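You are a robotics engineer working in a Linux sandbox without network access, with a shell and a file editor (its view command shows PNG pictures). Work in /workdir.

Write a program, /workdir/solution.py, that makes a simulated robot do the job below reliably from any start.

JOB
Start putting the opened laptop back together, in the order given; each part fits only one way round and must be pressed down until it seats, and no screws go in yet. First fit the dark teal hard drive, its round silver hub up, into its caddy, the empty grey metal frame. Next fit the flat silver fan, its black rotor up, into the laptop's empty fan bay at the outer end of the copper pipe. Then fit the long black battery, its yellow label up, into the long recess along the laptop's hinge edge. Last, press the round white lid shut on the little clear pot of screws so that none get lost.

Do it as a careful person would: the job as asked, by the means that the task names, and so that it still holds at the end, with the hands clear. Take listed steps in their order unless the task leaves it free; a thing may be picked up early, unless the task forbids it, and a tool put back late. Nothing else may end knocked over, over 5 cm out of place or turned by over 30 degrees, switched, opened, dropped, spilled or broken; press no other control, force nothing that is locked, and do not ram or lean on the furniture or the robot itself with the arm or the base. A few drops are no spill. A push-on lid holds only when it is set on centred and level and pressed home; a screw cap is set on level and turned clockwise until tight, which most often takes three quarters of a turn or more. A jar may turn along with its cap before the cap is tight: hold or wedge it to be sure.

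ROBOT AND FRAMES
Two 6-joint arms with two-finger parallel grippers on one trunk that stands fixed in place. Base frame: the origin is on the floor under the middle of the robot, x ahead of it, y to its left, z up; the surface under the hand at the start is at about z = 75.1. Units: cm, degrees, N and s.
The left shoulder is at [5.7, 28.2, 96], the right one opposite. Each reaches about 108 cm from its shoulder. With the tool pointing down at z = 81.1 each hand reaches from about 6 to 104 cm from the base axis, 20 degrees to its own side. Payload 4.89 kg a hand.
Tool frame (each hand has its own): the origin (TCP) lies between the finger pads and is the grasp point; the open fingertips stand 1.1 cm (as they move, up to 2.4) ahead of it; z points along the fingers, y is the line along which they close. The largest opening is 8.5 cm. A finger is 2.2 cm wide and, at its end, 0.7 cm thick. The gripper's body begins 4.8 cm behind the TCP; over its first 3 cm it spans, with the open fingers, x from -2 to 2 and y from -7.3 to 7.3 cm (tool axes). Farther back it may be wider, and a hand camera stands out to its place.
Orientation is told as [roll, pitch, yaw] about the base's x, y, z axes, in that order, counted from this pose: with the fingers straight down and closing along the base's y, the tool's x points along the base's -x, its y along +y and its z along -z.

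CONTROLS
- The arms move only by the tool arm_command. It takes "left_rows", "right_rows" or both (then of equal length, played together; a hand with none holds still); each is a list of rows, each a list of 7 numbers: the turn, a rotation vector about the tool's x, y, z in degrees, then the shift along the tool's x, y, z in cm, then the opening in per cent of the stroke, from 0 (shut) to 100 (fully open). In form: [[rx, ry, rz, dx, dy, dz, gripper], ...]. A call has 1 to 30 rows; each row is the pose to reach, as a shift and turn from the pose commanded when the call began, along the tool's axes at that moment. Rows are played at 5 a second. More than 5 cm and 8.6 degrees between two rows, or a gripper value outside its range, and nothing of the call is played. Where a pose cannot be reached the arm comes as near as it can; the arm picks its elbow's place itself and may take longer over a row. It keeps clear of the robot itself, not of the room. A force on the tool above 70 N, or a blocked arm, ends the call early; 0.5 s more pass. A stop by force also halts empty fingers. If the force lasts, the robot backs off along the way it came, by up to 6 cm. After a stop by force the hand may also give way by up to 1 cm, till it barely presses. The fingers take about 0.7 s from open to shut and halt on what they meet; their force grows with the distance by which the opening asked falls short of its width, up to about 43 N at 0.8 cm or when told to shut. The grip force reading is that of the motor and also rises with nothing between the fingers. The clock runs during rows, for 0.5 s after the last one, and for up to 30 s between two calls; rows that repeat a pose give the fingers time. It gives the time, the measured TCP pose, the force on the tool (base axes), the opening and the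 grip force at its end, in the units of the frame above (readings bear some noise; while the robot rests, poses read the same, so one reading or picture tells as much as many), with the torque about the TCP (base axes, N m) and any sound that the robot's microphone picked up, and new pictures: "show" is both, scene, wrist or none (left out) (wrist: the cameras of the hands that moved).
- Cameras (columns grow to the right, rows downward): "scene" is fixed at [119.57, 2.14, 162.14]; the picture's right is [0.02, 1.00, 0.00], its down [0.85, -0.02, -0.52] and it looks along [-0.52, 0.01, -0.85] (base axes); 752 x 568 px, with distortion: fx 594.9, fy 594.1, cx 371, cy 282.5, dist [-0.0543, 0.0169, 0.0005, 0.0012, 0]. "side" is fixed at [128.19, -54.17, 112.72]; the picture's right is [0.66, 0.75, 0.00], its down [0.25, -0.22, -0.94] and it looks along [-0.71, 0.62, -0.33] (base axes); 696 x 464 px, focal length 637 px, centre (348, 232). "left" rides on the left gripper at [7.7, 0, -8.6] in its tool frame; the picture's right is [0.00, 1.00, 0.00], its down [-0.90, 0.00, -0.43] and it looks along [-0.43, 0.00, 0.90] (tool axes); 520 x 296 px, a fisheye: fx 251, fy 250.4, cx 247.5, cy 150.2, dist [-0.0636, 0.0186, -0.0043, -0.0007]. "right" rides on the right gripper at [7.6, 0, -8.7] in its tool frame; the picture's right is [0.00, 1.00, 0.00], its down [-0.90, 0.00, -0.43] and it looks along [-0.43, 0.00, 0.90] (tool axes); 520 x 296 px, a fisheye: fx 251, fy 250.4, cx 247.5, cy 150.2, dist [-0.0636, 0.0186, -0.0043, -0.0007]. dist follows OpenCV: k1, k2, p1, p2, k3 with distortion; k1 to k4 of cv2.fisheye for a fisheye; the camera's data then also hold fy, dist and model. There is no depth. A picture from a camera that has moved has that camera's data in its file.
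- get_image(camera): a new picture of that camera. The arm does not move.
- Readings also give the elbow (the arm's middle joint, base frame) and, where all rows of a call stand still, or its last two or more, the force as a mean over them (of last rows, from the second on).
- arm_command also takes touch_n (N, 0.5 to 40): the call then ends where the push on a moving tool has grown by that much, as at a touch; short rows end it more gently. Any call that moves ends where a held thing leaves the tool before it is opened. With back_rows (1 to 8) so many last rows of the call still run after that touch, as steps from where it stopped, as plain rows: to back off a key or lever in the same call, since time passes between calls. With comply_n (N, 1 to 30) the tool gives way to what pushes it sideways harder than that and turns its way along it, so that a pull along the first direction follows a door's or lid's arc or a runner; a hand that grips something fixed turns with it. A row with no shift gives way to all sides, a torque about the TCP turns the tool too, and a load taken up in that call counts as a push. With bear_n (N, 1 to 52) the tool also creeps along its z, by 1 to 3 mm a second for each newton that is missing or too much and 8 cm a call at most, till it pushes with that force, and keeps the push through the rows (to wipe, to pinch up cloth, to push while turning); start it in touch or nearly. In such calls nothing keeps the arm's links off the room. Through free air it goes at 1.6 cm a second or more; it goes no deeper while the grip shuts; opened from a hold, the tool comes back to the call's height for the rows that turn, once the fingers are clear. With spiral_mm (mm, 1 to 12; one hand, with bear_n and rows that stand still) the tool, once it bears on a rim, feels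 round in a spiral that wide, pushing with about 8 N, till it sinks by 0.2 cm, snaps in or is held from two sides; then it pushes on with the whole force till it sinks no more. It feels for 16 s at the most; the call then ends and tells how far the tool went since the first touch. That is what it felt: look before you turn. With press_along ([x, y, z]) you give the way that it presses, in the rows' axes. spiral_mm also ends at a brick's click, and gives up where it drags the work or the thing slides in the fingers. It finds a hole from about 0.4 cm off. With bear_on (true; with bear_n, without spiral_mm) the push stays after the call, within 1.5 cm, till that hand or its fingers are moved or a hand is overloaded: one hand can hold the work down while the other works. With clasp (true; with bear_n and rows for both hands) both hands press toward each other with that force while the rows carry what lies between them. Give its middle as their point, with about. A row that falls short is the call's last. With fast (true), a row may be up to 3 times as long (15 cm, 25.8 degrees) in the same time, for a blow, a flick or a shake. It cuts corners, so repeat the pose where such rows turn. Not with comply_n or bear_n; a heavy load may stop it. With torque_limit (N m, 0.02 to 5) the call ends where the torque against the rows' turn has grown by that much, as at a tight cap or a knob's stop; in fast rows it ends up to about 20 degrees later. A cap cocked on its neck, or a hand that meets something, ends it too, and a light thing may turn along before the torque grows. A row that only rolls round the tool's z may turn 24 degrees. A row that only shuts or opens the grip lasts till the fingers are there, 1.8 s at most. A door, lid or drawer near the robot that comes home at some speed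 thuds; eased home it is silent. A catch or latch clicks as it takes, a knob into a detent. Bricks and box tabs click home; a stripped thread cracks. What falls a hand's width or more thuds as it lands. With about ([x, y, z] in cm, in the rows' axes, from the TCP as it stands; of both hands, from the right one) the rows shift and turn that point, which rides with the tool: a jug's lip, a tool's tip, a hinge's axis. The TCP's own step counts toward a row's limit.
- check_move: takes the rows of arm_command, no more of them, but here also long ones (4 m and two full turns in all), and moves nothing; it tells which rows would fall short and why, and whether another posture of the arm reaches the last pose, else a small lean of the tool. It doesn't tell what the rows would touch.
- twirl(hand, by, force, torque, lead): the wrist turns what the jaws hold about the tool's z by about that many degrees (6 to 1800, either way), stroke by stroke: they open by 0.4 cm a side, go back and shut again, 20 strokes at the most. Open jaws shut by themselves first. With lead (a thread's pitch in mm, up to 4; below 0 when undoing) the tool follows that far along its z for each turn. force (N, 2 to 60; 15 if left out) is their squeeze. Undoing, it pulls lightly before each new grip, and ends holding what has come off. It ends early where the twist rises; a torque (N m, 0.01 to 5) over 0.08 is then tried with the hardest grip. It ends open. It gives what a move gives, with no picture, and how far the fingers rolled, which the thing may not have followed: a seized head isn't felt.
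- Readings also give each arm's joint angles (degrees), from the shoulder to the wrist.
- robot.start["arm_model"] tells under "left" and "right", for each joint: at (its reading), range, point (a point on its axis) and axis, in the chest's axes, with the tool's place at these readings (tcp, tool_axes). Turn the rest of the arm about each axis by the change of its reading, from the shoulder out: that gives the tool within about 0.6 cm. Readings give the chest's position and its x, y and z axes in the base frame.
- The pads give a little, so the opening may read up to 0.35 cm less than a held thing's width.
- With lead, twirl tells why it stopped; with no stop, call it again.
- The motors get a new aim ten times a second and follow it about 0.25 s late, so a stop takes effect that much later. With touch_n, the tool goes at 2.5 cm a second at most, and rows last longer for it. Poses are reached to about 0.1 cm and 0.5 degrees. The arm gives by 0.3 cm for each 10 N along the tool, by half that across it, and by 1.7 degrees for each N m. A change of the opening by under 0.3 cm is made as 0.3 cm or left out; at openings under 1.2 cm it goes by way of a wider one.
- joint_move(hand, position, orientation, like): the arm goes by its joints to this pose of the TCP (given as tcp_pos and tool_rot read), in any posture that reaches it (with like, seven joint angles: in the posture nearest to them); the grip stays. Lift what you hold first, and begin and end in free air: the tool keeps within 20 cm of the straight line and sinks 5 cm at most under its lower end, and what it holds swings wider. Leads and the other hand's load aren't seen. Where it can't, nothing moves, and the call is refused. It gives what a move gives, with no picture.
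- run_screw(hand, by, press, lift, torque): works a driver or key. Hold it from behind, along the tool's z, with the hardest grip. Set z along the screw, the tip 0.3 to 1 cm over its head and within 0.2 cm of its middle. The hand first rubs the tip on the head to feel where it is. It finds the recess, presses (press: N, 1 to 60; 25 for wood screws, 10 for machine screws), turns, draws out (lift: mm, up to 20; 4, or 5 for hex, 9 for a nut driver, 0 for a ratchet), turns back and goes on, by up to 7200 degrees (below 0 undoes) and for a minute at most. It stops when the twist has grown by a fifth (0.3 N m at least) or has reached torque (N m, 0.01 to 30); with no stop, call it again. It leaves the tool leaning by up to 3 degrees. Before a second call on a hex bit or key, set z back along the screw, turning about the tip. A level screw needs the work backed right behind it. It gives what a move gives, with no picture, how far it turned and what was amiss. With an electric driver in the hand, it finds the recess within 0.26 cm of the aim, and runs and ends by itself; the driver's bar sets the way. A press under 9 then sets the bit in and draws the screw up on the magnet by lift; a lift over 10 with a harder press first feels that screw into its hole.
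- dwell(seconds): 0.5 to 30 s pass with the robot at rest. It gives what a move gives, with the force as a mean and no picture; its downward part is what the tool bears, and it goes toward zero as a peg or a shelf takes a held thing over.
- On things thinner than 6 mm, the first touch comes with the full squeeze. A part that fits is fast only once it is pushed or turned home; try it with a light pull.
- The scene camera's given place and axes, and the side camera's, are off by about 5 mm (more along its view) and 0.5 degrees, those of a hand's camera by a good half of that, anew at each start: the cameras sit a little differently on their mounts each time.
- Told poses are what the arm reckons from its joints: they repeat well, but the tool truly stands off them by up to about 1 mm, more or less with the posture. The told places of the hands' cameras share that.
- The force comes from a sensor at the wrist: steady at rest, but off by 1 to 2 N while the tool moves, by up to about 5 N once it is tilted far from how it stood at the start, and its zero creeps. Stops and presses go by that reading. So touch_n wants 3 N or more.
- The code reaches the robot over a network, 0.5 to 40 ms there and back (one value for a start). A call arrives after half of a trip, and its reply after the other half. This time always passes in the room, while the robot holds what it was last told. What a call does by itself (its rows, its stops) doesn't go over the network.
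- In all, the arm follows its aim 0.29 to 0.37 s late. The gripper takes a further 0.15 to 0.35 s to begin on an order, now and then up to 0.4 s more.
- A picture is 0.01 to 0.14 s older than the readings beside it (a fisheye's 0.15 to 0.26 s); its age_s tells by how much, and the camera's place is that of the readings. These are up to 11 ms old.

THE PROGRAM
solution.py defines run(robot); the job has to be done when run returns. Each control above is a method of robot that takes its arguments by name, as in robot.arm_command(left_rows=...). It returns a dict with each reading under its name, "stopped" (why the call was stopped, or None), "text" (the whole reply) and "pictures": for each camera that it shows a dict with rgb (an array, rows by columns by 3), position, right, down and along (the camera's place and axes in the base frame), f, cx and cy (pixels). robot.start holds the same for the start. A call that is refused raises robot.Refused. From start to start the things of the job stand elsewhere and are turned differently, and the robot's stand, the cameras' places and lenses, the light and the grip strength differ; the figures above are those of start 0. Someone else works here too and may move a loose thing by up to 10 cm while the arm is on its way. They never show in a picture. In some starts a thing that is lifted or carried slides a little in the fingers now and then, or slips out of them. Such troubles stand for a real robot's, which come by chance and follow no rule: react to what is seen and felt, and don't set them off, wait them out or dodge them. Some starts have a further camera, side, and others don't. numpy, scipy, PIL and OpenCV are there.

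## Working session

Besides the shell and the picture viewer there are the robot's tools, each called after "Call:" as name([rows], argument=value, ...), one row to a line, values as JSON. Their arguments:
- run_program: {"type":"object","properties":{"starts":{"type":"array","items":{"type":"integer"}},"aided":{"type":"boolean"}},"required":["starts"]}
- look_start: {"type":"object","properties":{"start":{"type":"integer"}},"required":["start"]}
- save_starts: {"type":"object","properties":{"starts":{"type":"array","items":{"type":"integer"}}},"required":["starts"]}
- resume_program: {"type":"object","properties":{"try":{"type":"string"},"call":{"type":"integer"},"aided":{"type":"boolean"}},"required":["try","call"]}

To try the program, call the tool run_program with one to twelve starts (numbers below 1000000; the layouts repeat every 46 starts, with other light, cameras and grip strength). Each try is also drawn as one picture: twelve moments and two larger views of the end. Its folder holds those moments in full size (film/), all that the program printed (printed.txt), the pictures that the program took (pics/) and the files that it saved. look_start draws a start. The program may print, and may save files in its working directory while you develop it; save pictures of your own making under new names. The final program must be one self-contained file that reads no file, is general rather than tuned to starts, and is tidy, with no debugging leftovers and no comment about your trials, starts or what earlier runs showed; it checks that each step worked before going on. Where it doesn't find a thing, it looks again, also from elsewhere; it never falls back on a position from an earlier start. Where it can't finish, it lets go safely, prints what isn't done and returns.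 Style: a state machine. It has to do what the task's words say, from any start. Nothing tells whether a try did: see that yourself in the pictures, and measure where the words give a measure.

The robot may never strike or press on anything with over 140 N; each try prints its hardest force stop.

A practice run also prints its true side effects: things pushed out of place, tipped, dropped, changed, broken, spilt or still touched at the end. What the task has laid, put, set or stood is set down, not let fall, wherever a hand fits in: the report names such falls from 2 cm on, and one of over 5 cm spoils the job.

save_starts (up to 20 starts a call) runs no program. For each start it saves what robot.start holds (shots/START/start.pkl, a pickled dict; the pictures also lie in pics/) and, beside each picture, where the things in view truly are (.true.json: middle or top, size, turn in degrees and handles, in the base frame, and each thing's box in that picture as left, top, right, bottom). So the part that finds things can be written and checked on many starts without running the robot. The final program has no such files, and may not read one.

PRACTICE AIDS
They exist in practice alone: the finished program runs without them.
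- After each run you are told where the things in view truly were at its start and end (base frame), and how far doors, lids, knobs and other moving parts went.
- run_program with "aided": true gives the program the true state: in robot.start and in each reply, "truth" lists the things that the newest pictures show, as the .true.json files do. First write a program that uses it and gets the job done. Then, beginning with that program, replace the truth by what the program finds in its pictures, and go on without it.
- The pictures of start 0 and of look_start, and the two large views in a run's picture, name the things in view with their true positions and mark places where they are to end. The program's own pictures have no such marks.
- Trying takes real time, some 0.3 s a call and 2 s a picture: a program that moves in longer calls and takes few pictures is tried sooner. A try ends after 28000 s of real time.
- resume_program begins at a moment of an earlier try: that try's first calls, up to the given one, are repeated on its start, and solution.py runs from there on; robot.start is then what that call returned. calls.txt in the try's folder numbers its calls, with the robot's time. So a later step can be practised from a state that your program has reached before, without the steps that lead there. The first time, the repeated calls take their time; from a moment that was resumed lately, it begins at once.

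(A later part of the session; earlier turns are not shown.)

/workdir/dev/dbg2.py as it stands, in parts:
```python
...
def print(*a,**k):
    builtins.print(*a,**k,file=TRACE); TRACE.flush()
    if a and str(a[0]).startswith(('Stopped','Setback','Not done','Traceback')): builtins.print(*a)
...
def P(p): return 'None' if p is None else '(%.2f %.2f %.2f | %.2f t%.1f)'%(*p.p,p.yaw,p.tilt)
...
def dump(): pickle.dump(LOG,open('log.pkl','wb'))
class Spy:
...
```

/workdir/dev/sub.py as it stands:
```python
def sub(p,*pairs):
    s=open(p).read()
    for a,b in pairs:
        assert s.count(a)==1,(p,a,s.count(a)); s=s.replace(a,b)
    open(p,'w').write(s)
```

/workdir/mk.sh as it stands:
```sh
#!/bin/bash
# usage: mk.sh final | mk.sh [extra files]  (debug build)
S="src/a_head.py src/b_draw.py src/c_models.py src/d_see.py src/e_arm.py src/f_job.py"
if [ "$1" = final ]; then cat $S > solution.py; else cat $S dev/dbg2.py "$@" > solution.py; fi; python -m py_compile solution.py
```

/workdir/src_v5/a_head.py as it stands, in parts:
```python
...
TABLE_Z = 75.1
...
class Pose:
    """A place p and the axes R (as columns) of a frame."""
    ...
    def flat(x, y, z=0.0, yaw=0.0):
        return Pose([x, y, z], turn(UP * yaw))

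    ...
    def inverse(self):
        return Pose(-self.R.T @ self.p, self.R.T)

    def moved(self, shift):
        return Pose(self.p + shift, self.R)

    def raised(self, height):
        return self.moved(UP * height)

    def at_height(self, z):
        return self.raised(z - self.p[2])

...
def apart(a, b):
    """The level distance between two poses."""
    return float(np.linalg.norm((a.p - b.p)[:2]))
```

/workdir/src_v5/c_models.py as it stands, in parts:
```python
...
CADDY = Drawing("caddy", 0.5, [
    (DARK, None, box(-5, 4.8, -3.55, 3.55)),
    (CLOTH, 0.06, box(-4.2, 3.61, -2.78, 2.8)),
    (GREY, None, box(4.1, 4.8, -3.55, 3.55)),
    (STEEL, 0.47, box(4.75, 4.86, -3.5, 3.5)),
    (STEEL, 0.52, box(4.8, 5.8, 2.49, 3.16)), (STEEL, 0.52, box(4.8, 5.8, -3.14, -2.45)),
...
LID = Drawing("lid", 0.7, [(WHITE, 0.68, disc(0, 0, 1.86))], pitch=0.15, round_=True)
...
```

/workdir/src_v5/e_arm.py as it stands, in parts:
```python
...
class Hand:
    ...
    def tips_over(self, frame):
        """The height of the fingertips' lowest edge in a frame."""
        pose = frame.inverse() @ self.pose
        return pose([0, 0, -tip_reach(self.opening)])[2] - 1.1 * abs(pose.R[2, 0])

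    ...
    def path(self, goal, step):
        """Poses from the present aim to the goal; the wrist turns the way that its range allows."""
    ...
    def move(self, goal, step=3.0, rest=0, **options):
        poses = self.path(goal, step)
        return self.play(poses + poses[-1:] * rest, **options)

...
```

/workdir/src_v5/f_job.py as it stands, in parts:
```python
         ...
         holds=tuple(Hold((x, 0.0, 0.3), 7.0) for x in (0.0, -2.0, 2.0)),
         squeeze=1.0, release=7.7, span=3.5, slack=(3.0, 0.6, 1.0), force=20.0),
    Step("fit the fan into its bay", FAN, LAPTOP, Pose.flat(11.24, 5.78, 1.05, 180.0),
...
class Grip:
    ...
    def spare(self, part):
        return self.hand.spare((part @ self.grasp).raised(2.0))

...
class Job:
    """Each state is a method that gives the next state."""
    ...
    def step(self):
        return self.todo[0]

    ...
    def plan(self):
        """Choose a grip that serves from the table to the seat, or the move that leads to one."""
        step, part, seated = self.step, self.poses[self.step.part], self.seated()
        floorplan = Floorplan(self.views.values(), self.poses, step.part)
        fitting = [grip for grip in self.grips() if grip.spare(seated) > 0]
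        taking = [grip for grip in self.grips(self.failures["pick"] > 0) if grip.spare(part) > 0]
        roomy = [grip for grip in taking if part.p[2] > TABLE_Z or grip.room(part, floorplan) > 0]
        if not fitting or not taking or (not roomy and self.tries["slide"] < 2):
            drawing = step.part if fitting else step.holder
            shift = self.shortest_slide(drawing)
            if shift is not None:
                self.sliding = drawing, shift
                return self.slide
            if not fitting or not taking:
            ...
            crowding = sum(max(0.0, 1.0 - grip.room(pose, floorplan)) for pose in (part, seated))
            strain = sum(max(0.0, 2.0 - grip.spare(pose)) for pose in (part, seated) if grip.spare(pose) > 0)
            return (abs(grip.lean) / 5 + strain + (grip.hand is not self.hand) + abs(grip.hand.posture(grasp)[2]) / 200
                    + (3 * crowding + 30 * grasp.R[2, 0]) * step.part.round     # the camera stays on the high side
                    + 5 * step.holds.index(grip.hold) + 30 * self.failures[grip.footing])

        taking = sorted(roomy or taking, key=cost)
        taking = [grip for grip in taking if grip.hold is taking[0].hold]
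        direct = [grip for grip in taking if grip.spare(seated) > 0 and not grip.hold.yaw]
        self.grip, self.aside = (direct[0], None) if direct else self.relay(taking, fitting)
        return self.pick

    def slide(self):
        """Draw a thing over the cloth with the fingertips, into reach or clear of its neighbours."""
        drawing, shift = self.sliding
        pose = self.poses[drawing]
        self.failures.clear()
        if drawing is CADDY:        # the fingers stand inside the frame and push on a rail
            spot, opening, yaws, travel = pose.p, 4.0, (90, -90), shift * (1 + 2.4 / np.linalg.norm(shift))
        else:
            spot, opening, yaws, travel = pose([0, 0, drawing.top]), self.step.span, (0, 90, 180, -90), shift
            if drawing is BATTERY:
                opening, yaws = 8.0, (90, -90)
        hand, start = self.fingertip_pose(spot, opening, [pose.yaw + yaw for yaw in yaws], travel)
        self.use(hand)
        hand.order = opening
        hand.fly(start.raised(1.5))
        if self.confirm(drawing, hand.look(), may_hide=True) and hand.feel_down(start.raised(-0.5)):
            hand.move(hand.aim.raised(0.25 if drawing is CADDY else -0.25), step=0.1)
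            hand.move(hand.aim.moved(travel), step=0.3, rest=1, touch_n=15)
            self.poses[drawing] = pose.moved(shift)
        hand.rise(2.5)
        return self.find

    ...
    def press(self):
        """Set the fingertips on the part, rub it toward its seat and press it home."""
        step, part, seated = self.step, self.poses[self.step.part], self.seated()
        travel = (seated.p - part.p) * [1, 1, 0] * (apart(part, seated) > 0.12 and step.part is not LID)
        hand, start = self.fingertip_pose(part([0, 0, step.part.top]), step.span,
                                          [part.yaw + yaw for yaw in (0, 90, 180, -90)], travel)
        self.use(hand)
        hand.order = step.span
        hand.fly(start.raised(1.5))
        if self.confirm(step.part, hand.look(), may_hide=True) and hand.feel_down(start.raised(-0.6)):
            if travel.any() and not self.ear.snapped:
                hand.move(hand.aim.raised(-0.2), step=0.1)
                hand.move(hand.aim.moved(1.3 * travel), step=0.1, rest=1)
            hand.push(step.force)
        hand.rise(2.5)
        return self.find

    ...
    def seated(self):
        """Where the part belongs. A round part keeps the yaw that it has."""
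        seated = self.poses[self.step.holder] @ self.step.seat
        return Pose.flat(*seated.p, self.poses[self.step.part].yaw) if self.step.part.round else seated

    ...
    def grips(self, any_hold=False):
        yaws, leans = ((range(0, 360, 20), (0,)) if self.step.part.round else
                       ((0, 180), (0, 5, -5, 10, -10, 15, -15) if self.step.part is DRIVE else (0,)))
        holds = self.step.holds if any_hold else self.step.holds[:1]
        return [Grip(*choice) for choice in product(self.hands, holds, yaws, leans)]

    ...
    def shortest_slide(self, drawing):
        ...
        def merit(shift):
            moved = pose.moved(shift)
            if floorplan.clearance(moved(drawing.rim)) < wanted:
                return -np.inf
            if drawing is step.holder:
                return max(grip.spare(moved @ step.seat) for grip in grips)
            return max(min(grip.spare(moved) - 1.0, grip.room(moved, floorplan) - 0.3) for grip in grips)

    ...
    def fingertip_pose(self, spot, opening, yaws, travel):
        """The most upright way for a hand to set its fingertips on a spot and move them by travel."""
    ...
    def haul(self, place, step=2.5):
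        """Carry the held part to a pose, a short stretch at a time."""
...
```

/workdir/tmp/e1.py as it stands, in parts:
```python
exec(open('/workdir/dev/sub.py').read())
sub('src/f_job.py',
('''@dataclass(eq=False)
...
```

View /workdir/runs/044_start145/film.png

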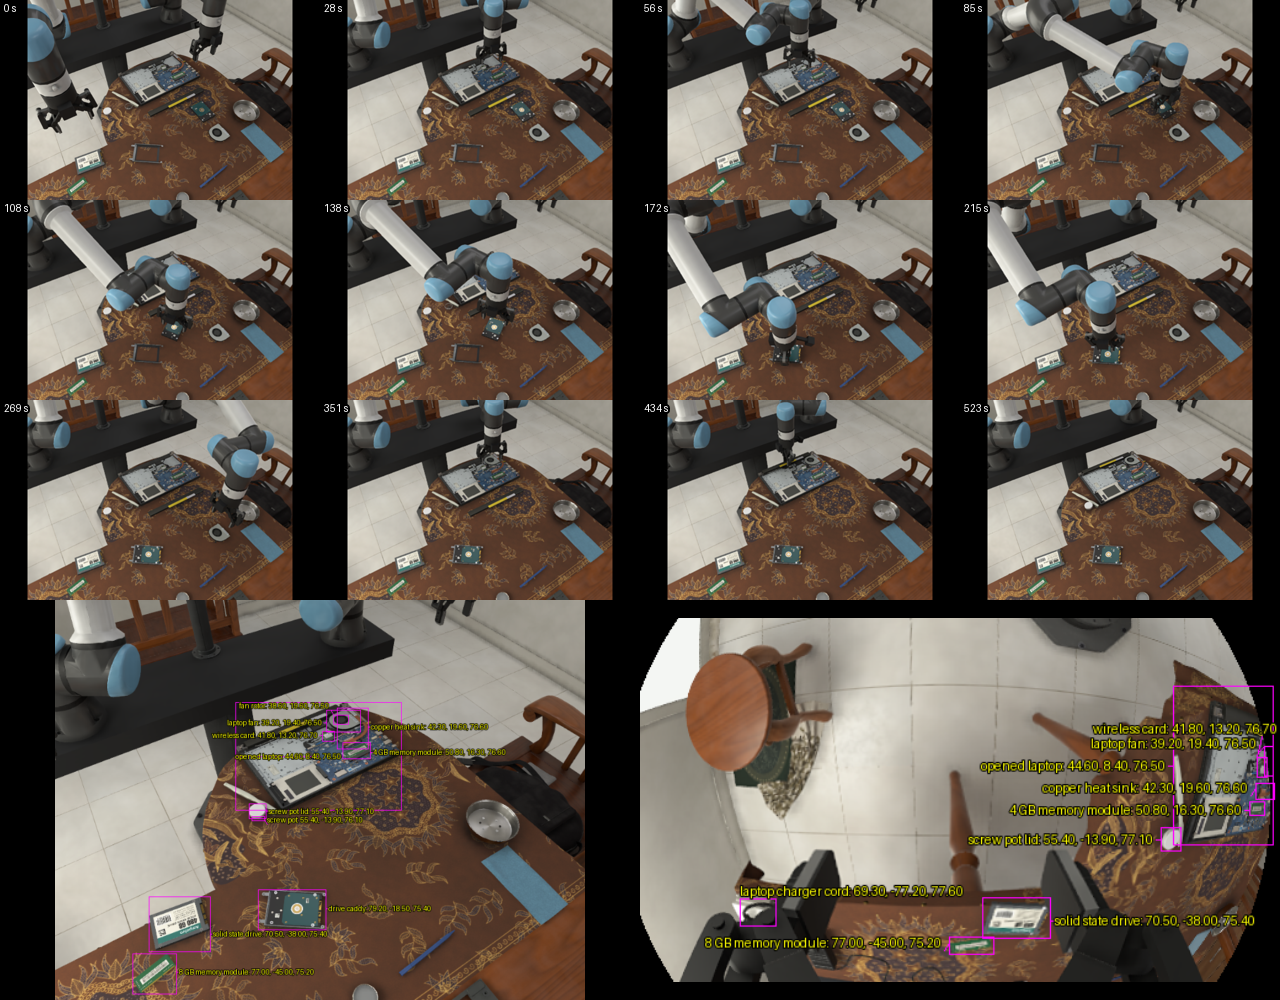

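```bash
cd /workdir && python - <<'E'
import sys; sys.path.insert(0,'dev')
from sub import sub
sub('src/f_job.py',
 ("slack=(3.0, 0.6, 1.0), force=20.0)","slack=(3.0, 1.3, 1.0), force=20.0)"),
 ('''        travel = (seated.p - part.p) * [1, 1, 0] * (apart(part, seated) > 0.12 and step.part is not LID)
        hand, start = self.fingertip_pose(part([0, 0, step.part.top]), step.span,
                                          [part.yaw + yaw for yaw in (0, 90, 180, -90)], travel)
''','''        distance = apart(part, seated)
        rub = distance > 0.08 and step.part is not LID and not self.ear.snapped
        # The fingertips slip on the part, so each further rub is longer.
        travel = (seated.p - part.p) * [1, 1, 0] * (min(1.3 * self.tries["press"], 2.0 / distance) if rub else 0.0)
        hand, start = self.fingertip_pose(part([0, 0, step.part.top]), step.span,
                                          [part.yaw + yaw for yaw in (0, 90, 180, -90)], travel)
'''),
 ('''            if travel.any() and not self.ear.snapped:
                hand.move(hand.aim.raised(-0.2), step=0.1)
                hand.move(hand.aim.moved(1.3 * travel), step=0.1, rest=1)
''','''            if rub and not self.ear.snapped:
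                hand.move(hand.aim.raised(-0.2), step=0.1)
                hand.move(hand.aim.moved(travel), step=0.1, rest=1)
'''),
 ('''        fitting = [grip for grip in self.grips() if grip.spare(seated) > 0]
''','''        least = -0.5 if part.p[2] > TABLE_Z else 0.0        # a holder is not slid from under its part for a trifle
        fitting = [grip for grip in self.grips() if grip.spare(seated) > least]
'''),
 ("direct = [grip for grip in taking if grip.spare(seated) > 0 and not grip.hold.yaw]","direct = [grip for grip in taking if grip.spare(seated) > least and not grip.hold.yaw]"),
 ('''            hand.move(hand.aim.raised(0.25 if drawing is CADDY else -0.25), step=0.1)
''','''            on_cloth = drawing is CADDY and hand.tips_over(pose) < 0.35
            hand.move(hand.aim.raised(0.25 if on_cloth else -0.25), step=0.1)
'''),
 ("return max(grip.spare(moved @ step.seat) for grip in grips)","return max(grip.spare(moved @ step.seat) - 0.5 for grip in grips)"),
)
E
grep -h -A3 "SLIDE" runs/03[5-9]_*/trace.txt runs/029*/trace.txt runs/043*/trace.txt | grep -v "^--" | head -60
```

```text
t167 c102 SLIDE fan [right] 
     v24 fan (96.04 15.99 75.10 | -90.31 t0.0) fit 1.00 shown 0.86 moved 0.22 
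     feel True off goal (0.09 0.06 0.50 | 0.18 t0.2) tip 0.72 F [0.4 0.6 0.3] w 4.49
t194 c113 FIND fan [left] 
t45 c20 SLIDE hard drive [left] 
     v6 laptop (54.69 18.33 75.10 | 90.99 t0.0) fit 0.92 shown 1.53 moved 0.03 [ 0.08  0.26 -0.34  0.08  0.01  0.01]
     v9 caddy (91.98 -1.63 75.10 | 105.03 t0.0) fit 0.71 shown 0.65 moved 0.06 
     feel True off goal (0.16 0.04 0.43 | -0.13 t0.3) tip -0.05 F [0.5 0.6 1.4] w 3.99
t225 c125 SLIDE fan [left] 
     v27 fan (96.11 20.98 75.10 | -90.10 t0.0) fit 0.99 shown 0.86 moved 0.03 
     feel True off goal (0.21 0.02 0.59 | 0.06 t0.3) tip 0.82 F [-0.3  0.2  1. ] w 4.43
t241 c132 FIND fan [left] 
t146 c91 SLIDE battery [left] 
     v21 battery (68.64 11.52 75.10 | 90.33 t0.0) fit 0.93 shown 0.67 moved 0.05 
     feel True off goal (-0.02 -0.03 0.43 | -0.24 t0.3) tip 0.92 F [ 0.6  0.1 -0.1] w 7.99
t160 c98 FIND battery [left] 
t128 c75 SLIDE battery [left] 
     v19 battery (68.69 11.41 75.10 | 90.20 t0.0) fit 0.94 shown 0.65 moved 0.03 
     feel True off goal (0.01 -0.03 0.46 | 0.28 t0.1) tip 0.96 F [ 0.5 -0.3  1.7] w 8.0
t141 c82 FIND battery [left] 
t171 c102 SLIDE fan [right] 
     v24 fan (95.90 15.95 75.10 | -89.67 t0.0) fit 0.96 shown 0.82 moved 0.13 
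     feel True off goal (0.03 -0.03 0.46 | -0.05 t0.2) tip 0.66 F [ 0.3 -0.8  0.9] w 4.4
t198 c113 FIND fan [left] 
t240 c139 SLIDE fan [right] 
     v30 fan (95.89 15.94 75.10 | -89.87 t0.0) fit 0.93 shown 0.85 moved 0.02 
     feel True off goal (0.08 0.01 0.41 | -0.03 t0.2) tip 0.62 F [ 0.  -0.4  0.1] w 4.4
t267 c150 FIND fan [left] 
t163 c100 SLIDE fan [right] 
     v24 fan (95.96 10.89 75.10 | -89.94 t0.0) fit 0.95 shown 0.91 moved 0.05 
     feel True off goal (0.10 -0.00 0.52 | 0.02 t0.1) tip 0.73 F [0.2 1.3 1.6] w 4.4
t192 c112 FIND fan [left] 
t357 c230 SLIDE fan [left] 
     v55 fan (95.97 16.06 75.10 | -89.87 t0.0) fit 0.99 shown 0.86 moved 0.01 
     feel True off goal (0.07 0.02 0.53 | 0.05 t0.1) tip 0.74 F [0.7 0.6 1. ] w 4.45
t374 c237 FIND fan [left] 
```

```bash
cd /workdir && python - <<'E'
import sys; sys.path.insert(0,'dev')
from sub import sub
sub('src/f_job.py',
 ('''        distance = apart(part, seated)
        rub = distance > 0.08 and step.part is not LID and not self.ear.snapped
        # The fingertips slip on the part, so each further rub is longer.
        travel = (seated.p - part.p) * [1, 1, 0] * (min(1.3 * self.tries["press"], 2.0 / distance) if rub else 0.0)
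        hand, start = self.fingertip_pose(part([0, 0, step.part.top]), step.span,
''','''        travel = np.zeros(3)
        if apart(part, seated) > 0.08 and step.part is not LID and not self.ear.snapped:
            # The fingertips slip on the part, so each further rub is longer.
            miss = seated.inverse()(part.p) * [1, 1, 0] * self.tries["press"]
            travel = -1.3 * seated.R @ np.clip(miss, np.negative(step.slack), step.slack)
        hand, start = self.fingertip_pose(part([0, 0, step.part.top]) - travel / 2, step.span,
'''),
 ("            if rub and not self.ear.snapped:\n","            if travel.any() and not self.ear.snapped:\n"),
)
E
cat > dev/x12.py <<'E'

# experiment: stop after the drive
STEPS=STEPS[:1]
E
./mk.sh dev/x12.py
```

```text
(no output)
```

Call:
resume_program(try="044_start149", call=62)

```text
start 149: the program ran to its end; ended at 316 s after 133 calls; force stops 0; side effects: none; picture: runs/046_start149/film.png
truly, at the start (base frame, cm): drive caddy middle [91.0, 3.7, 75.4], turned -103.0 degrees; opened laptop middle [44.6, 13.3, 76.5], turned -89.0 degrees; screw pot middle [55.3, -9.0, 76.1], turned -90.0 degrees; hard drive middle [74.0, 18.0, 75.4], turned 0.0 degrees; solid state drive middle [70.5, -33.0, 75.4], turned -98.0 degrees; screw pot lid middle [52.0, -18.0, 75.4], turned -90.0 degrees; 4 GB memory module middle [50.9, 21.2, 76.6], turned -89.0 degrees; steel parts dish middle [85.0, 33.0, 76.6], turned -90.0 degrees; laptop battery middle [63.6, 11.4, 75.5], turned -90.0 degrees; heat sink screw middle [45.4, 24.3, 76.7], turned -89.0 degrees; toothbrush middle [49.9, -8.3, 75.8], turned 23.0 degrees; heat sink screw middle [45.3, 19.2, 76.7], turned -89.0 degrees; 8 GB memory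 module middle [77.0, -40.0, 75.2], turned -78.0 degrees; fan rotor middle [86.0, 16.0, 75.4], turned to 0.0 degrees (shut 0.0, open 360.0); copper heat sink middle [42.3, 24.5, 76.6], turned -89.0 degrees; laptop fan middle [86.6, 15.8, 75.4], turned -90.0 degrees
truly, at the end (base frame, cm): drive caddy middle [89.4, 4.1, 75.4], turned -103.0 degrees; opened laptop middle [44.6, 13.3, 76.5], turned -89.0 degrees; screw pot middle [55.3, -9.0, 76.1], turned -90.0 degrees; copper heat sink middle [42.3, 24.5, 76.6], turned -89.0 degrees; 4 GB memory module middle [50.9, 21.2, 76.6], turned -89.0 degrees; wireless card middle [41.8, 18.1, 76.7], turned -89.0 degrees; solid state drive middle [70.5, -33.0, 75.4], turned -98.0 degrees; screw pot lid middle [52.0, -18.0, 75.4], turned -90.0 degrees; laptop charger cord middle [69.3, -72.2, 77.6]; 8 GB memory module middle [77.0, -40.0, 75.2], turned -78.0 degrees; laptop screen lid middle [44.7, 13.3, 75.3], turned to -0.0 degrees (shut 0.0, open 130.0)
truly, parts that move: fan rotor turns from 0 (shut) to 360 (open) degrees: 0 at the start, 0 to 0 on the way, 0 at the end; laptop screen lid turns from 0 (shut) to 130 (open) degrees: -0 at the start, -0 to -0 on the way, -0 at the end
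hard drive f P f P f P f
```

Call:
resume_program(try="044_start149", call=220)

```text
start 149: the program ran to its end; ended at 536 s after 114 calls; force stops 0; side effects: none; picture: runs/047_start149/film.png
truly, at the start (base frame, cm): drive caddy middle [91.0, 3.7, 75.4], turned -103.0 degrees; opened laptop middle [44.6, 13.3, 76.5], turned -89.0 degrees; screw pot middle [55.3, -9.0, 76.1], turned -90.0 degrees; hard drive middle [74.0, 18.0, 75.4], turned 0.0 degrees; solid state drive middle [70.5, -33.0, 75.4], turned -98.0 degrees; screw pot lid middle [52.0, -18.0, 75.4], turned -90.0 degrees; 4 GB memory module middle [50.9, 21.2, 76.6], turned -89.0 degrees; steel parts dish middle [85.0, 33.0, 76.6], turned -90.0 degrees; laptop battery middle [63.6, 11.4, 75.5], turned -90.0 degrees; heat sink screw middle [45.4, 24.3, 76.7], turned -89.0 degrees; toothbrush middle [49.9, -8.3, 75.8], turned 23.0 degrees; heat sink screw middle [45.3, 19.2, 76.7], turned -89.0 degrees; 8 GB memory module middle [77.0, -40.0, 75.2], turned -78.0 degrees; fan rotor middle [86.0, 16.0, 75.4], turned to 0.0 degrees (shut 0.0, open 360.0); copper heat sink middle [42.3, 24.5, 76.6], turned -89.0 degrees; laptop fan middle [86.6, 15.8, 75.4], turned -90.0 degrees
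truly, at the end (base frame, cm): drive caddy middle [89.5, 3.3, 75.4], turned -103.0 degrees; opened laptop middle [44.6, 13.3, 76.5], turned -89.0 degrees; screw pot middle [55.3, -9.0, 76.1], turned -90.0 degrees; copper heat sink middle [42.3, 24.5, 76.6], turned -89.0 degrees; 4 GB memory module middle [50.9, 21.2, 76.6], turned -89.0 degrees; wireless card middle [41.8, 18.1, 76.7], turned -89.0 degrees; solid state drive middle [70.5, -33.0, 75.4], turned -98.0 degrees; screw pot lid middle [52.0, -18.0, 75.4], turned -90.0 degrees; laptop charger cord middle [69.3, -72.2, 77.6]; 8 GB memory module middle [77.0, -40.0, 75.2], turned -78.0 degrees; laptop screen lid middle [44.7, 13.3, 75.3], turned to -0.0 degrees (shut 0.0, open 130.0)
truly, parts that move: fan rotor turns from 0 (shut) to 360 (open) degrees: 0 at the start, 0 to 0 on the way, 0 at the end; laptop screen lid turns from 0 (shut) to 130 (open) degrees: -0 at the start, -0 to -0 on the way, -0 at the end; erase button slides from 0 (shut) to 2 (open) mm: -0 at the start, -0 to -0 on the way, -0 at the end; test button slides from 0 (shut) to 2 (open) mm: -0 at the start, -0 to -0 on the way, -0 at the end
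hard drive f P f P f P f
```

```bash
cd /workdir && grep -hE "JUDGE|push|>>" runs/046_start149/trace.txt runs/047_start149/trace.txt
cat > dev/x13.py <<'E'

# experiment: let the drive go near its seat at random offsets, then see how the program recovers
def run(robot):
    import builtins
    R=Spy(robot); J=Job(R); rng=np.random.default_rng(int(abs(robot.start['left_tcp_pos'][0]*100+robot.start['right_tcp_pos'][1]*37)))
    J.todo=[STEPS[0]]; J.next_step_=J.next_step
    carry=Job.carry; n=[0]
    def c(self):
        if n[0]>=N: return carry(self)
        n[0]+=1
        seat=self.seated()
        p=seat@Pose.flat(rng.normal(0,1.2),rng.choice([-1,1])*rng.uniform(.2,1.7),0,rng.normal(0,5))
        p=p.at_height(TABLE_Z+2.2)
        self.haul(p); builtins.print('drop',P(seat.inverse()@p)); SUM.append('DROP')
        return self.let_go
    c.__name__='carry'; Job.carry=c
    try: J.run()
    except Exception: traceback.print_exc()
    builtins.print(' '.join(SUM)); dump()
N=2
E
./mk.sh dev/x13.py
```

```text
t224 c70 JUDGE hard drive [left] miss (0.15 1.00 0.40 | -0.09 t6.3) snapped False
     push [7, 10, 14, 17, 20, 23, 26, 6] sank 0.00 False
t254 c92 JUDGE hard drive [left] miss (0.12 0.69 0.34 | -0.05 t6.4) snapped False
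     push [6, 10, 11, 14, 18, 21, 25, 4] sank 0.00 False
t287 c114 JUDGE hard drive [left] miss (-0.00 0.23 0.32 | 0.04 t5.9) snapped False
      >> t298 heard: snap
     push [3, 3] sank 0.03 True
t308 c130 JUDGE hard drive [left] miss (0.02 0.03 -0.06 | 0.00 t0.0) snapped True
t444 c50 JUDGE hard drive [left] miss (0.04 0.76 0.41 | 0.02 t6.0) snapped False
     push [8, 11, 14, 18, 21, 24, 27, 6] sank 0.01 False
t474 c72 JUDGE hard drive [left] miss (0.05 0.67 0.36 | -0.15 t6.1) snapped False
     push [7, 10, 11, 15, 20, 22, 25, 5] sank -0.02 False
      >> t499 STOP stopped in row 3 (left hand): the held thing left the tool; the commanded pose is now the measured o
t507 c95 JUDGE hard drive [left] miss (0.04 0.26 0.35 | 0.01 t6.0) snapped False
      >> t518 heard: snap
     push [3, 3] sank 0.08 True
t528 c111 JUDGE hard drive [left] miss (-0.00 0.05 -0.06 | 0.05 t0.0) snapped True
```

Call:
run_program(starts=[149,142,138,141,139,140,143,144,147,148])

```text
start 149: the program ran to its end; ended at 160 s after 100 calls; force stops 0; side effects: none; picture: runs/048_start149/film.png
truly, at the start (base frame, cm): drive caddy middle [91.0, 3.7, 75.4], turned -103.0 degrees; opened laptop middle [44.6, 13.3, 76.5], turned -89.0 degrees; screw pot middle [55.3, -9.0, 76.1], turned -90.0 degrees; hard drive middle [74.0, 18.0, 75.4], turned 0.0 degrees; solid state drive middle [70.5, -33.0, 75.4], turned -98.0 degrees; screw pot lid middle [52.0, -18.0, 75.4], turned -90.0 degrees; 4 GB memory module middle [50.9, 21.2, 76.6], turned -89.0 degrees; steel parts dish middle [85.0, 33.0, 76.6], turned -90.0 degrees; laptop battery middle [63.6, 11.4, 75.5], turned -90.0 degrees; heat sink screw middle [45.4, 24.3, 76.7], turned -89.0 degrees; toothbrush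 middle [49.9, -8.3, 75.8], turned 23.0 degrees; heat sink screw middle [45.3, 19.2, 76.7], turned -89.0 degrees; 8 GB memory module middle [77.0, -40.0, 75.2], turned -78.0 degrees; fan rotor middle [86.0, 16.0, 75.4], turned to 0.0 degrees (shut 0.0, open 360.0); copper heat sink middle [42.3, 24.5, 76.6], turned -89.0 degrees; laptop fan middle [86.6, 15.8, 75.4], turned -90.0 degrees
truly, at the end (base frame, cm): drive caddy middle [89.0, 3.9, 75.4], turned -106.0 degrees; opened laptop middle [44.6, 13.3, 76.5], turned -89.0 degrees; screw pot middle [55.3, -9.0, 76.1], turned -90.0 degrees; copper heat sink middle [42.3, 24.5, 76.6], turned -89.0 degrees; 4 GB memory module middle [50.9, 21.2, 76.6], turned -89.0 degrees; wireless card middle [41.8, 18.1, 76.7], turned -89.0 degrees; solid state drive middle [70.5, -33.0, 75.4], turned -98.0 degrees; screw pot lid middle [52.0, -18.0, 75.4], turned -90.0 degrees; laptop charger cord middle [69.3, -72.2, 77.6]; laptop screen lid middle [44.7, 13.3, 75.3], turned to -0.0 degrees (shut 0.0, open 130.0); 8 GB memory module middle [77.0, -40.0, 75.2], turned -78.0 degrees
truly, parts that move: fan rotor turns from 0 (shut) to 360 (open) degrees: 0 at the start, 0 to 0 on the way, 0 at the end; laptop screen lid turns from 0 (shut) to 130 (open) degrees: -0 at the start, -0 to -0 on the way, -0 at the end
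drop (0.88 1.63 2.14 | -3.72 t0.0)
hard drive f SLIDE f p SHORT SHORT DROP g SHORT SHORT f p shut f P f

start 142: the program ran to its end; ended at 597 s after 413 calls; force stops 0; side effects: none; picture: runs/048_start142/film.png
truly, at the start (base frame, cm): drive caddy middle [99.8, -17.0, 75.4], turned -75.0 degrees; opened laptop middle [54.6, 13.3, 76.5], turned -89.0 degrees; screw pot middle [65.3, -9.0, 76.1], turned -90.0 degrees; screw pot lid middle [62.0, -18.0, 75.4], turned -90.0 degrees; solid state drive middle [80.5, -33.0, 75.4], turned -98.0 degrees; wireless card middle [51.8, 18.1, 76.7], turned -89.0 degrees; toothbrush middle [59.9, -8.3, 75.8], turned 23.0 degrees; copper heat sink middle [52.3, 24.5, 76.6], turned -89.0 degrees; 4 GB memory module middle [60.9, 21.2, 76.6], turned -89.0 degrees; laptop screen lid middle [54.7, 13.3, 75.3], turned to -0.0 degrees (shut 0.0, open 130.0); 8 GB memory module middle [87.0, -40.0, 75.2], turned -78.0 degrees; laptop battery middle [73.6, 11.4, 75.5], turned -90.0 degrees; laptop charging plug middle [101.5, -28.9, 75.5], turned 0.0 degrees; hard drive middle [84.0, 18.0, 75.4], turned 0.0 degrees
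truly, at the end (base frame, cm): drive caddy middle [101.4, -22.7, 75.4], turned -77.0 degrees; opened laptop middle [54.6, 13.3, 76.5], turned -89.0 degrees; screw pot middle [65.3, -9.0, 76.1], turned -90.0 degrees; copper heat sink middle [52.3, 24.5, 76.6], turned -89.0 degrees; wireless card middle [51.8, 18.1, 76.7], turned -89.0 degrees; 4 GB memory module middle [60.9, 21.2, 76.6], turned -89.0 degrees; screw pot lid middle [62.0, -18.0, 75.4], turned -90.0 degrees
truly, parts that move: laptop screen lid turns from 0 (shut) to 130 (open) degrees: -0 at the start, -0 to -0 on the way, -0 at the end; fan rotor turns from 0 (shut) to 360 (open) degrees: 0 at the start, 0 to 0 on the way, 0 at the end; erase button slides from 0 (shut) to 2 (open) mm: -0 at the start, -0 to -0 on the way, -0 at the end; test button slides from 0 (shut) to 2 (open) mm: -0 at the start, -0 to -0 on the way, -0 at the end
drop (-0.24 -1.02 2.14 | 2.71 t0.0)
Setback: too many tries to slide the hard drive
hard drive f SLIDE f p shut f p1 ASIDE g f p DROP g f P f P f P f P f P f P f SLIDE f SLIDE f SLIDE f SLIDE f SLIDE f SLIDE f SLIDE f SLIDE f SLIDE f f P f P f

start 138: the program ran to its end; ended at 132 s after 86 calls; force stops 0; side effects: none; picture: runs/048_start138/film.png
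truly, at the start (base frame, cm): drive caddy middle [94.7, 3.3, 75.4], turned -9.0 degrees; opened laptop middle [54.1, 14.6, 76.5], turned 91.0 degrees; screw pot middle [60.3, -9.0, 76.1], turned -90.0 degrees; solid state drive middle [75.5, -33.0, 75.4], turned -98.0 degrees; screw pot lid middle [57.0, -18.0, 75.4], turned -90.0 degrees; hard drive middle [79.0, 18.0, 75.4], turned 0.0 degrees; toothbrush middle [54.9, -8.3, 75.8], turned 23.0 degrees; steel parts dish middle [90.0, 33.0, 76.6], turned -90.0 degrees; 8 GB memory module middle [82.0, -40.0, 75.2], turned -78.0 degrees; laptop battery middle [68.6, 11.4, 75.5], turned -90.0 degrees; copper heat sink middle [56.4, 3.5, 76.6], turned 91.0 degrees; laptop screen lid middle [54.0, 14.6, 75.3], turned to -0.0 degrees (shut 0.0, open 130.0); fan rotor middle [91.0, 16.0, 75.4], turned to 0.0 degrees (shut 0.0, open 360.0); wireless card middle [56.9, 9.9, 76.7], turned 91.0 degrees; laptop fan middle [91.6, 15.8, 75.4], turned -90.0 degrees; laptop charging plug middle [96.5, -28.9, 75.5], turned 0.0 degrees
truly, at the end (base frame, cm): drive caddy middle [94.7, 3.3, 75.4], turned -8.0 degrees; opened laptop middle [54.1, 14.6, 76.5], turned 91.0 degrees; screw pot middle [60.3, -9.0, 76.1], turned -90.0 degrees; screw pot lid middle [57.0, -18.0, 75.4], turned -90.0 degrees; solid state drive middle [75.5, -33.0, 75.4], turned -98.0 degrees; laptop screen lid middle [54.0, 14.6, 75.3], turned to -0.0 degrees (shut 0.0, open 130.0)
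truly, parts that move: laptop screen lid turns from 0 (shut) to 130 (open) degrees: -0 at the start, -0 to -0 on the way, -0 at the end; fan rotor turns from 0 (shut) to 360 (open) degrees: 0 at the start, 0 to 0 on the way, 0 at the end
drop (1.07 0.72 2.14 | -1.04 t0.0)
hard drive f p DROP g f P f P f

start 141: the program ran to its end; ended at 301 s after 197 calls; force stops 0; side effects: none; picture: runs/048_start141/film.png
truly, at the start (base frame, cm): drive caddy middle [90.4, -3.8, 75.4], turned -155.0 degrees; opened laptop middle [54.6, 18.3, 76.5], turned -89.0 degrees; screw pot middle [65.3, -4.0, 76.1], turned -90.0 degrees; screw pot lid middle [62.0, -13.0, 75.4], turned -90.0 degrees; 4 GB memory module middle [60.9, 26.2, 76.6], turned -89.0 degrees; toothbrush middle [59.9, -3.3, 75.8], turned 23.0 degrees; copper heat sink middle [52.3, 29.5, 76.6], turned -89.0 degrees; solid state drive middle [80.5, -28.0, 75.4], turned -98.0 degrees; wireless card middle [51.8, 23.1, 76.7], turned -89.0 degrees; wireless card screw middle [50.3, 23.0, 76.6], turned -89.0 degrees; laptop screen lid middle [54.7, 18.3, 75.3], turned to -0.0 degrees (shut 0.0, open 130.0); laptop battery middle [73.6, 16.4, 75.5], turned -90.0 degrees; 8 GB memory module middle [87.0, -35.0, 75.2], turned -78.0 degrees; hard drive middle [84.0, 23.0, 75.4], turned 0.0 degrees; steel parts dish middle [95.0, 38.0, 76.6], turned -90.0 degrees; laptop charging plug middle [101.5, -23.9, 75.5], turned 0.0 degrees
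truly, at the end (base frame, cm): drive caddy middle [90.4, -3.5, 75.4], turned -155.0 degrees; opened laptop middle [54.6, 18.3, 76.5], turned -89.0 degrees; screw pot middle [65.3, -4.0, 76.1], turned -90.0 degrees; copper heat sink middle [52.3, 29.5, 76.6], turned -89.0 degrees; wireless card middle [51.8, 23.1, 76.7], turned -89.0 degrees; 4 GB memory module middle [60.9, 26.2, 76.6], turned -89.0 degrees; laptop screen lid middle [54.7, 18.3, 75.3], turned to -0.0 degrees (shut 0.0, open 130.0)
truly, parts that move: laptop screen lid turns from 0 (shut) to 130 (open) degrees: -0 at the start, -0 to -0 on the way, -0 at the end; fan rotor turns from 0 (shut) to 360 (open) degrees: 0 at the start, 0 to 0 on the way, 0 at the end
drop (-3.47 -0.78 2.14 | -6.15 t0.0)
drop (-0.50 1.08 2.14 | 0.65 t0.0)
hard drive f p ASIDE g f p DROP g f p g f p2 DROP g f P f P f P f

start 139: the program ran to its end; ended at 384 s after 265 calls; force stops 0; side effects: none; picture: runs/048_start139/film.png
truly, at the start (base frame, cm): drive caddy middle [87.8, -0.8, 75.4], turned 87.0 degrees; opened laptop middle [54.6, 8.3, 76.5], turned -89.0 degrees; screw pot middle [65.3, -14.0, 76.1], turned -90.0 degrees; 4 GB memory module middle [60.9, 16.2, 76.6], turned -89.0 degrees; screw pot lid middle [62.0, -23.0, 75.4], turned -90.0 degrees; solid state drive middle [80.5, -38.0, 75.4], turned -98.0 degrees; hard drive middle [84.0, 13.0, 75.4], turned 0.0 degrees; copper heat sink middle [52.3, 19.5, 76.6], turned -89.0 degrees; laptop battery middle [73.6, 6.4, 75.5], turned -90.0 degrees; wireless card middle [51.8, 13.1, 76.7], turned -89.0 degrees; toothbrush middle [59.9, -13.3, 75.8], turned 23.0 degrees; laptop screen lid middle [54.7, 8.3, 75.3],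 turned to -0.0 degrees (shut 0.0, open 130.0); steel parts dish middle [95.0, 28.0, 76.6], turned -90.0 degrees; 8 GB memory module middle [87.0, -45.0, 75.2], turned -78.0 degrees; fan rotor middle [96.0, 11.0, 75.4], turned to 0.0 degrees (shut 0.0, open 360.0); laptop fan middle [96.6, 10.8, 75.4], turned -90.0 degrees
truly, at the end (base frame, cm): drive caddy middle [87.7, -0.8, 75.4], turned 87.0 degrees; opened laptop middle [54.6, 8.3, 76.5], turned -89.0 degrees; screw pot middle [65.3, -14.0, 76.1], turned -90.0 degrees; copper heat sink middle [52.3, 19.5, 76.6], turned -89.0 degrees; screw pot lid middle [62.0, -23.0, 75.4], turned -90.0 degrees; wireless card middle [51.8, 13.1, 76.7], turned -89.0 degrees
truly, parts that move: laptop screen lid turns from 0 (shut) to 130 (open) degrees: -0 at the start, -0 to -0 on the way, -0 at the end; fan rotor turns from 0 (shut) to 360 (open) degrees: 0 at the start, 0 to 0 on the way, 0 at the end
drop (-0.65 0.28 2.14 | 8.58 t0.0)
drop (1.17 -1.25 2.14 | 3.82 t0.0)
hard drive f p DROP g f P f P f P f P f P f P f p DROP g f p c ASIDE g f p c l SLIP f

start 140: the program ran to its end; ended at 211 s after 134 calls; force stops 0; side effects: none; picture: runs/048_start140/film.png
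truly, at the start (base frame, cm): drive caddy middle [81.5, 9.5, 75.4], turned 156.0 degrees; opened laptop middle [49.6, 18.3, 76.5], turned -89.0 degrees; screw pot middle [60.3, -4.0, 76.1], turned -90.0 degrees; solid state drive middle [75.5, -28.0, 75.4], turned -98.0 degrees; screw pot lid middle [57.0, -13.0, 75.4], turned -90.0 degrees; 8 GB memory module middle [82.0, -35.0, 75.2], turned -78.0 degrees; toothbrush middle [54.9, -3.3, 75.8], turned 23.0 degrees; 4 GB memory module middle [55.9, 26.2, 76.6], turned -89.0 degrees; copper heat sink middle [47.3, 29.5, 76.6], turned -89.0 degrees; steel parts dish middle [90.0, 38.0, 76.6], turned -90.0 degrees; hard drive middle [79.0, 23.0, 75.4], turned 0.0 degrees; laptop battery middle [68.6, 16.4, 75.5], turned -90.0 degrees; wireless card middle [46.8, 23.1, 76.7], turned -89.0 degrees; laptop charging plug middle [96.5, -23.9, 75.5], turned 0.0 degrees; laptop screen lid middle [49.7, 18.3, 75.3], turned to -0.0 degrees (shut 0.0, open 130.0); fan rotor middle [91.0, 21.0, 75.4], turned to 0.0 degrees (shut 0.0, open 360.0)
truly, at the end (base frame, cm): drive caddy middle [79.8, 9.3, 75.4], turned 157.0 degrees; opened laptop middle [49.6, 18.3, 76.5], turned -89.0 degrees; screw pot middle [60.3, -4.0, 76.1], turned -90.0 degrees; copper heat sink middle [47.3, 29.5, 76.6], turned -89.0 degrees; wireless card middle [46.8, 23.1, 76.7], turned -89.0 degrees; 4 GB memory module middle [55.9, 26.2, 76.6], turned -89.0 degrees; laptop screen lid middle [49.7, 18.3, 75.3], turned to -0.0 degrees (shut 0.0, open 130.0); laptop charger cord middle [74.3, -67.2, 77.6]
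truly, parts that move: laptop screen lid turns from 0 (shut) to 130 (open) degrees: -0 at the start, -0 to -0 on the way, -0 at the end; fan rotor turns from 0 (shut) to 360 (open) degrees: 0 at the start, 0 to 0 on the way, 0 at the end
drop (-0.70 -0.52 2.14 | -2.95 t0.0)
hard drive f p SLIP f p DROP g f P f P f P f

start 143: the program ran to its end; ended at 260 s after 170 calls; force stops 0; side effects: none; picture: runs/048_start143/film.png
truly, at the start (base frame, cm): drive caddy middle [80.4, -14.6, 75.4], turned 89.0 degrees; opened laptop middle [54.6, 13.3, 76.5], turned -89.0 degrees; screw pot middle [65.3, -9.0, 76.1], turned -90.0 degrees; screw pot lid middle [62.0, -18.0, 75.4], turned -90.0 degrees; toothbrush middle [59.9, -8.3, 75.8], turned 23.0 degrees; copper heat sink middle [52.3, 24.5, 76.6], turned -89.0 degrees; 4 GB memory module middle [60.9, 21.2, 76.6], turned -89.0 degrees; wireless card middle [51.8, 18.1, 76.7], turned -89.0 degrees; laptop screen lid middle [54.7, 13.3, 75.3], turned to -0.0 degrees (shut 0.0, open 130.0); solid state drive middle [80.5, -33.0, 75.4], turned -98.0 degrees; laptop battery middle [73.6, 11.4, 75.5], turned -90.0 degrees; hard drive middle [84.0, 18.0, 75.4], turned 0.0 degrees; 8 GB memory module middle [87.0, -40.0, 75.2], turned -78.0 degrees
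truly, at the end (base frame, cm): drive caddy middle [80.4, -14.6, 75.4], turned 89.0 degrees; opened laptop middle [54.6, 13.3, 76.5], turned -89.0 degrees; screw pot middle [65.3, -9.0, 76.1], turned -90.0 degrees; copper heat sink middle [52.3, 24.5, 76.6], turned -89.0 degrees; wireless card middle [51.8, 18.1, 76.7], turned -89.0 degrees; 4 GB memory module middle [60.9, 21.2, 76.6], turned -89.0 degrees; screw pot lid middle [62.0, -18.0, 75.4], turned -90.0 degrees
truly, parts that move: laptop screen lid turns from 0 (shut) to 130 (open) degrees: -0 at the start, -0 to -0 on the way, -0 at the end; fan rotor turns from 0 (shut) to 360 (open) degrees: 0 at the start, 0 to 0 on the way, 0 at the end
drop (-0.80 1.40 2.14 | -8.70 t0.0)
drop (0.81 0.39 2.14 | -1.73 t0.0)
hard drive f p DROP g f p g f p1 DROP g f P f P f P f P f

start 144: the program ran to its end; ended at 558 s after 362 calls; force stops 0; side effects: none; picture: runs/048_start144/film.png
truly, at the start (base frame, cm): drive caddy middle [82.9, -3.6, 75.4], turned -165.0 degrees; opened laptop middle [49.6, 13.3, 76.5], turned -89.0 degrees; screw pot middle [60.3, -9.0, 76.1], turned -90.0 degrees; screw pot lid middle [57.0, -18.0, 75.4], turned -90.0 degrees; toothbrush middle [54.9, -8.3, 75.8], turned 23.0 degrees; 4 GB memory module middle [55.9, 21.2, 76.6], turned -89.0 degrees; solid state drive middle [75.5, -33.0, 75.4], turned -98.0 degrees; steel parts dish middle [90.0, 33.0, 76.6], turned -90.0 degrees; hard drive middle [79.0, 18.0, 75.4], turned 0.0 degrees; copper heat sink middle [47.3, 24.5, 76.6], turned -89.0 degrees; laptop battery middle [68.6, 11.4, 75.5], turned -90.0 degrees; wireless card middle [46.8, 18.1, 76.7], turned -89.0 degrees; wireless card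 screw middle [45.3, 18.0, 76.6], turned -89.0 degrees; 8 GB memory module middle [82.0, -40.0, 75.2], turned -78.0 degrees; laptop screen lid middle [49.7, 13.3, 75.3], turned to -0.0 degrees (shut 0.0, open 130.0); fan rotor middle [91.0, 16.0, 75.4], turned to 0.0 degrees (shut 0.0, open 360.0)
truly, at the end (base frame, cm): drive caddy middle [83.2, -4.5, 75.4], turned -166.0 degrees; opened laptop middle [49.6, 13.3, 76.5], turned -89.0 degrees; screw pot middle [60.3, -9.0, 76.1], turned -90.0 degrees; copper heat sink middle [47.3, 24.5, 76.6], turned -89.0 degrees; 4 GB memory module middle [55.9, 21.2, 76.6], turned -89.0 degrees; wireless card middle [46.8, 18.1, 76.7], turned -89.0 degrees; screw pot lid middle [57.0, -18.0, 75.4], turned -90.0 degrees; laptop screen lid middle [49.7, 13.3, 75.3], turned to -0.0 degrees (shut 0.0, open 130.0); solid state drive middle [75.5, -33.0, 75.4], turned -98.0 degrees
truly, parts that move: laptop screen lid turns from 0 (shut) to 130 (open) degrees: -0 at the start, -0 to -0 on the way, -0 at the end; fan rotor turns from 0 (shut) to 360 (open) degrees: 0 at the start, 0 to 0 on the way, 0 at the end
drop (1.30 1.23 2.14 | -7.56 t0.0)
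hard drive f p SLIP f p DROP g f p shut f p1 c l l l l l l l l l l c ASIDE SHORT SHORT SHORT g f SHORT SHORT p c l g f P f P f

start 147: the program ran to its end; ended at 412 s after 265 calls; force stops 0; side effects: none; picture: runs/048_start147/film.png
truly, at the start (base frame, cm): drive caddy middle [79.4, -14.8, 75.4], turned -120.0 degrees; opened laptop middle [44.6, 13.3, 76.5], turned -89.0 degrees; screw pot middle [55.3, -9.0, 76.1], turned -90.0 degrees; screw pot lid middle [52.0, -18.0, 75.4], turned -90.0 degrees; solid state drive middle [70.5, -33.0, 75.4], turned -98.0 degrees; toothbrush middle [49.9, -8.3, 75.8], turned 23.0 degrees; 4 GB memory module middle [50.9, 21.2, 76.6], turned -89.0 degrees; 8 GB memory module middle [77.0, -40.0, 75.2], turned -78.0 degrees; copper heat sink middle [42.3, 24.5, 76.6], turned -89.0 degrees; wireless card middle [41.8, 18.1, 76.7], turned -89.0 degrees; laptop screen lid middle [44.7, 13.3, 75.3], turned to -0.0 degrees (shut 0.0, open 130.0); laptop battery middle [63.6, 11.4, 75.5], turned -90.0 degrees; laptop charging plug middle [91.5, -28.9, 75.5], turned 0.0 degrees; hard drive middle [74.0, 18.0, 75.4], turned 0.0 degrees; steel parts dish middle [85.0, 33.0, 76.6], turned -90.0 degrees
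truly, at the end (base frame, cm): drive caddy middle [81.9, -13.5, 75.4], turned -118.0 degrees; opened laptop middle [44.6, 13.3, 76.5], turned -89.0 degrees; screw pot middle [55.3, -9.0, 76.1], turned -90.0 degrees; copper heat sink middle [42.3, 24.5, 76.6], turned -89.0 degrees; 4 GB memory module middle [50.9, 21.2, 76.6], turned -89.0 degrees; wireless card middle [41.8, 18.1, 76.7], turned -89.0 degrees; solid state drive middle [70.5, -33.0, 75.4], turned -98.0 degrees; screw pot lid middle [52.0, -18.0, 75.4], turned -90.0 degrees; laptop charger cord middle [69.3, -72.2, 77.6]; 8 GB memory module middle [77.0, -40.0, 75.2], turned -78.0 degrees; laptop screen lid middle [44.7, 13.3, 75.3], turned to -0.0 degrees (shut 0.0, open 130.0)
truly, parts that move: laptop screen lid turns from 0 (shut) to 130 (open) degrees: -0 at the start, -0 to -0 on the way, -0 at the end; fan rotor turns from 0 (shut) to 360 (open) degrees: 0 at the start, 0 to 0 on the way, 0 at the end
drop (0.25 -0.48 2.14 | -6.76 t0.0)
drop (-0.43 1.63 2.14 | 1.21 t0.0)
hard drive f p DROP g f P f P f P f P f P f P f p DROP g f p c l g f P f

start 148: the program ran to its end; ended at 197 s after 126 calls; force stops 0; side effects: none; picture: runs/048_start148/film.png
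truly, at the start (base frame, cm): drive caddy middle [78.8, -19.5, 75.4], turned 22.0 degrees; opened laptop middle [49.6, 8.4, 76.5], turned -89.0 degrees; screw pot middle [60.3, -14.0, 76.1], turned -90.0 degrees; solid state drive middle [75.5, -38.0, 75.4], turned -98.0 degrees; 8 GB memory module middle [82.0, -45.0, 75.2], turned -78.0 degrees; screw pot lid middle [57.0, -23.0, 75.4], turned -90.0 degrees; 4 GB memory module middle [55.9, 16.3, 76.6], turned -89.0 degrees; laptop battery middle [68.6, 6.4, 75.5], turned -90.0 degrees; hard drive middle [79.0, 13.0, 75.4], turned 0.0 degrees; wireless card middle [46.8, 13.1, 76.7], turned -89.0 degrees; copper heat sink middle [47.3, 19.5, 76.6], turned -89.0 degrees; laptop screen lid middle [49.7, 8.4, 75.3], turned to -0.0 degrees (shut 0.0, open 130.0); toothbrush middle [54.9, -13.3, 75.8], turned 23.0 degrees; laptop charging plug middle [96.5, -33.9, 75.5], turned 0.0 degrees; steel parts dish middle [90.0, 28.0, 76.6], turned -90.0 degrees; fan rotor middle [91.0, 11.0, 75.4], turned to 0.0 degrees (shut 0.0, open 360.0)
truly, at the end (base frame, cm): drive caddy middle [78.4, -20.0, 75.4], turned 23.0 degrees; opened laptop middle [49.6, 8.4, 76.5], turned -89.0 degrees; screw pot middle [60.3, -14.0, 76.1], turned -90.0 degrees; copper heat sink middle [47.3, 19.5, 76.6], turned -89.0 degrees; screw pot lid middle [57.0, -23.0, 75.4], turned -90.0 degrees; solid state drive middle [75.5, -38.0, 75.4], turned -98.0 degrees; 4 GB memory module middle [55.9, 16.3, 76.6], turned -89.0 degrees; wireless card middle [46.8, 13.1, 76.7], turned -89.0 degrees
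truly, parts that move: laptop screen lid turns from 0 (shut) to 130 (open) degrees: -0 at the start, -0 to -0 on the way, -0 at the end; fan rotor turns from 0 (shut) to 360 (open) degrees: 0 at the start, 0 to 0 on the way, 0 at the end
drop (1.10 1.28 2.14 | 0.71 t0.0)
hard drive f p SLIP f p DROP g f P f P f
```

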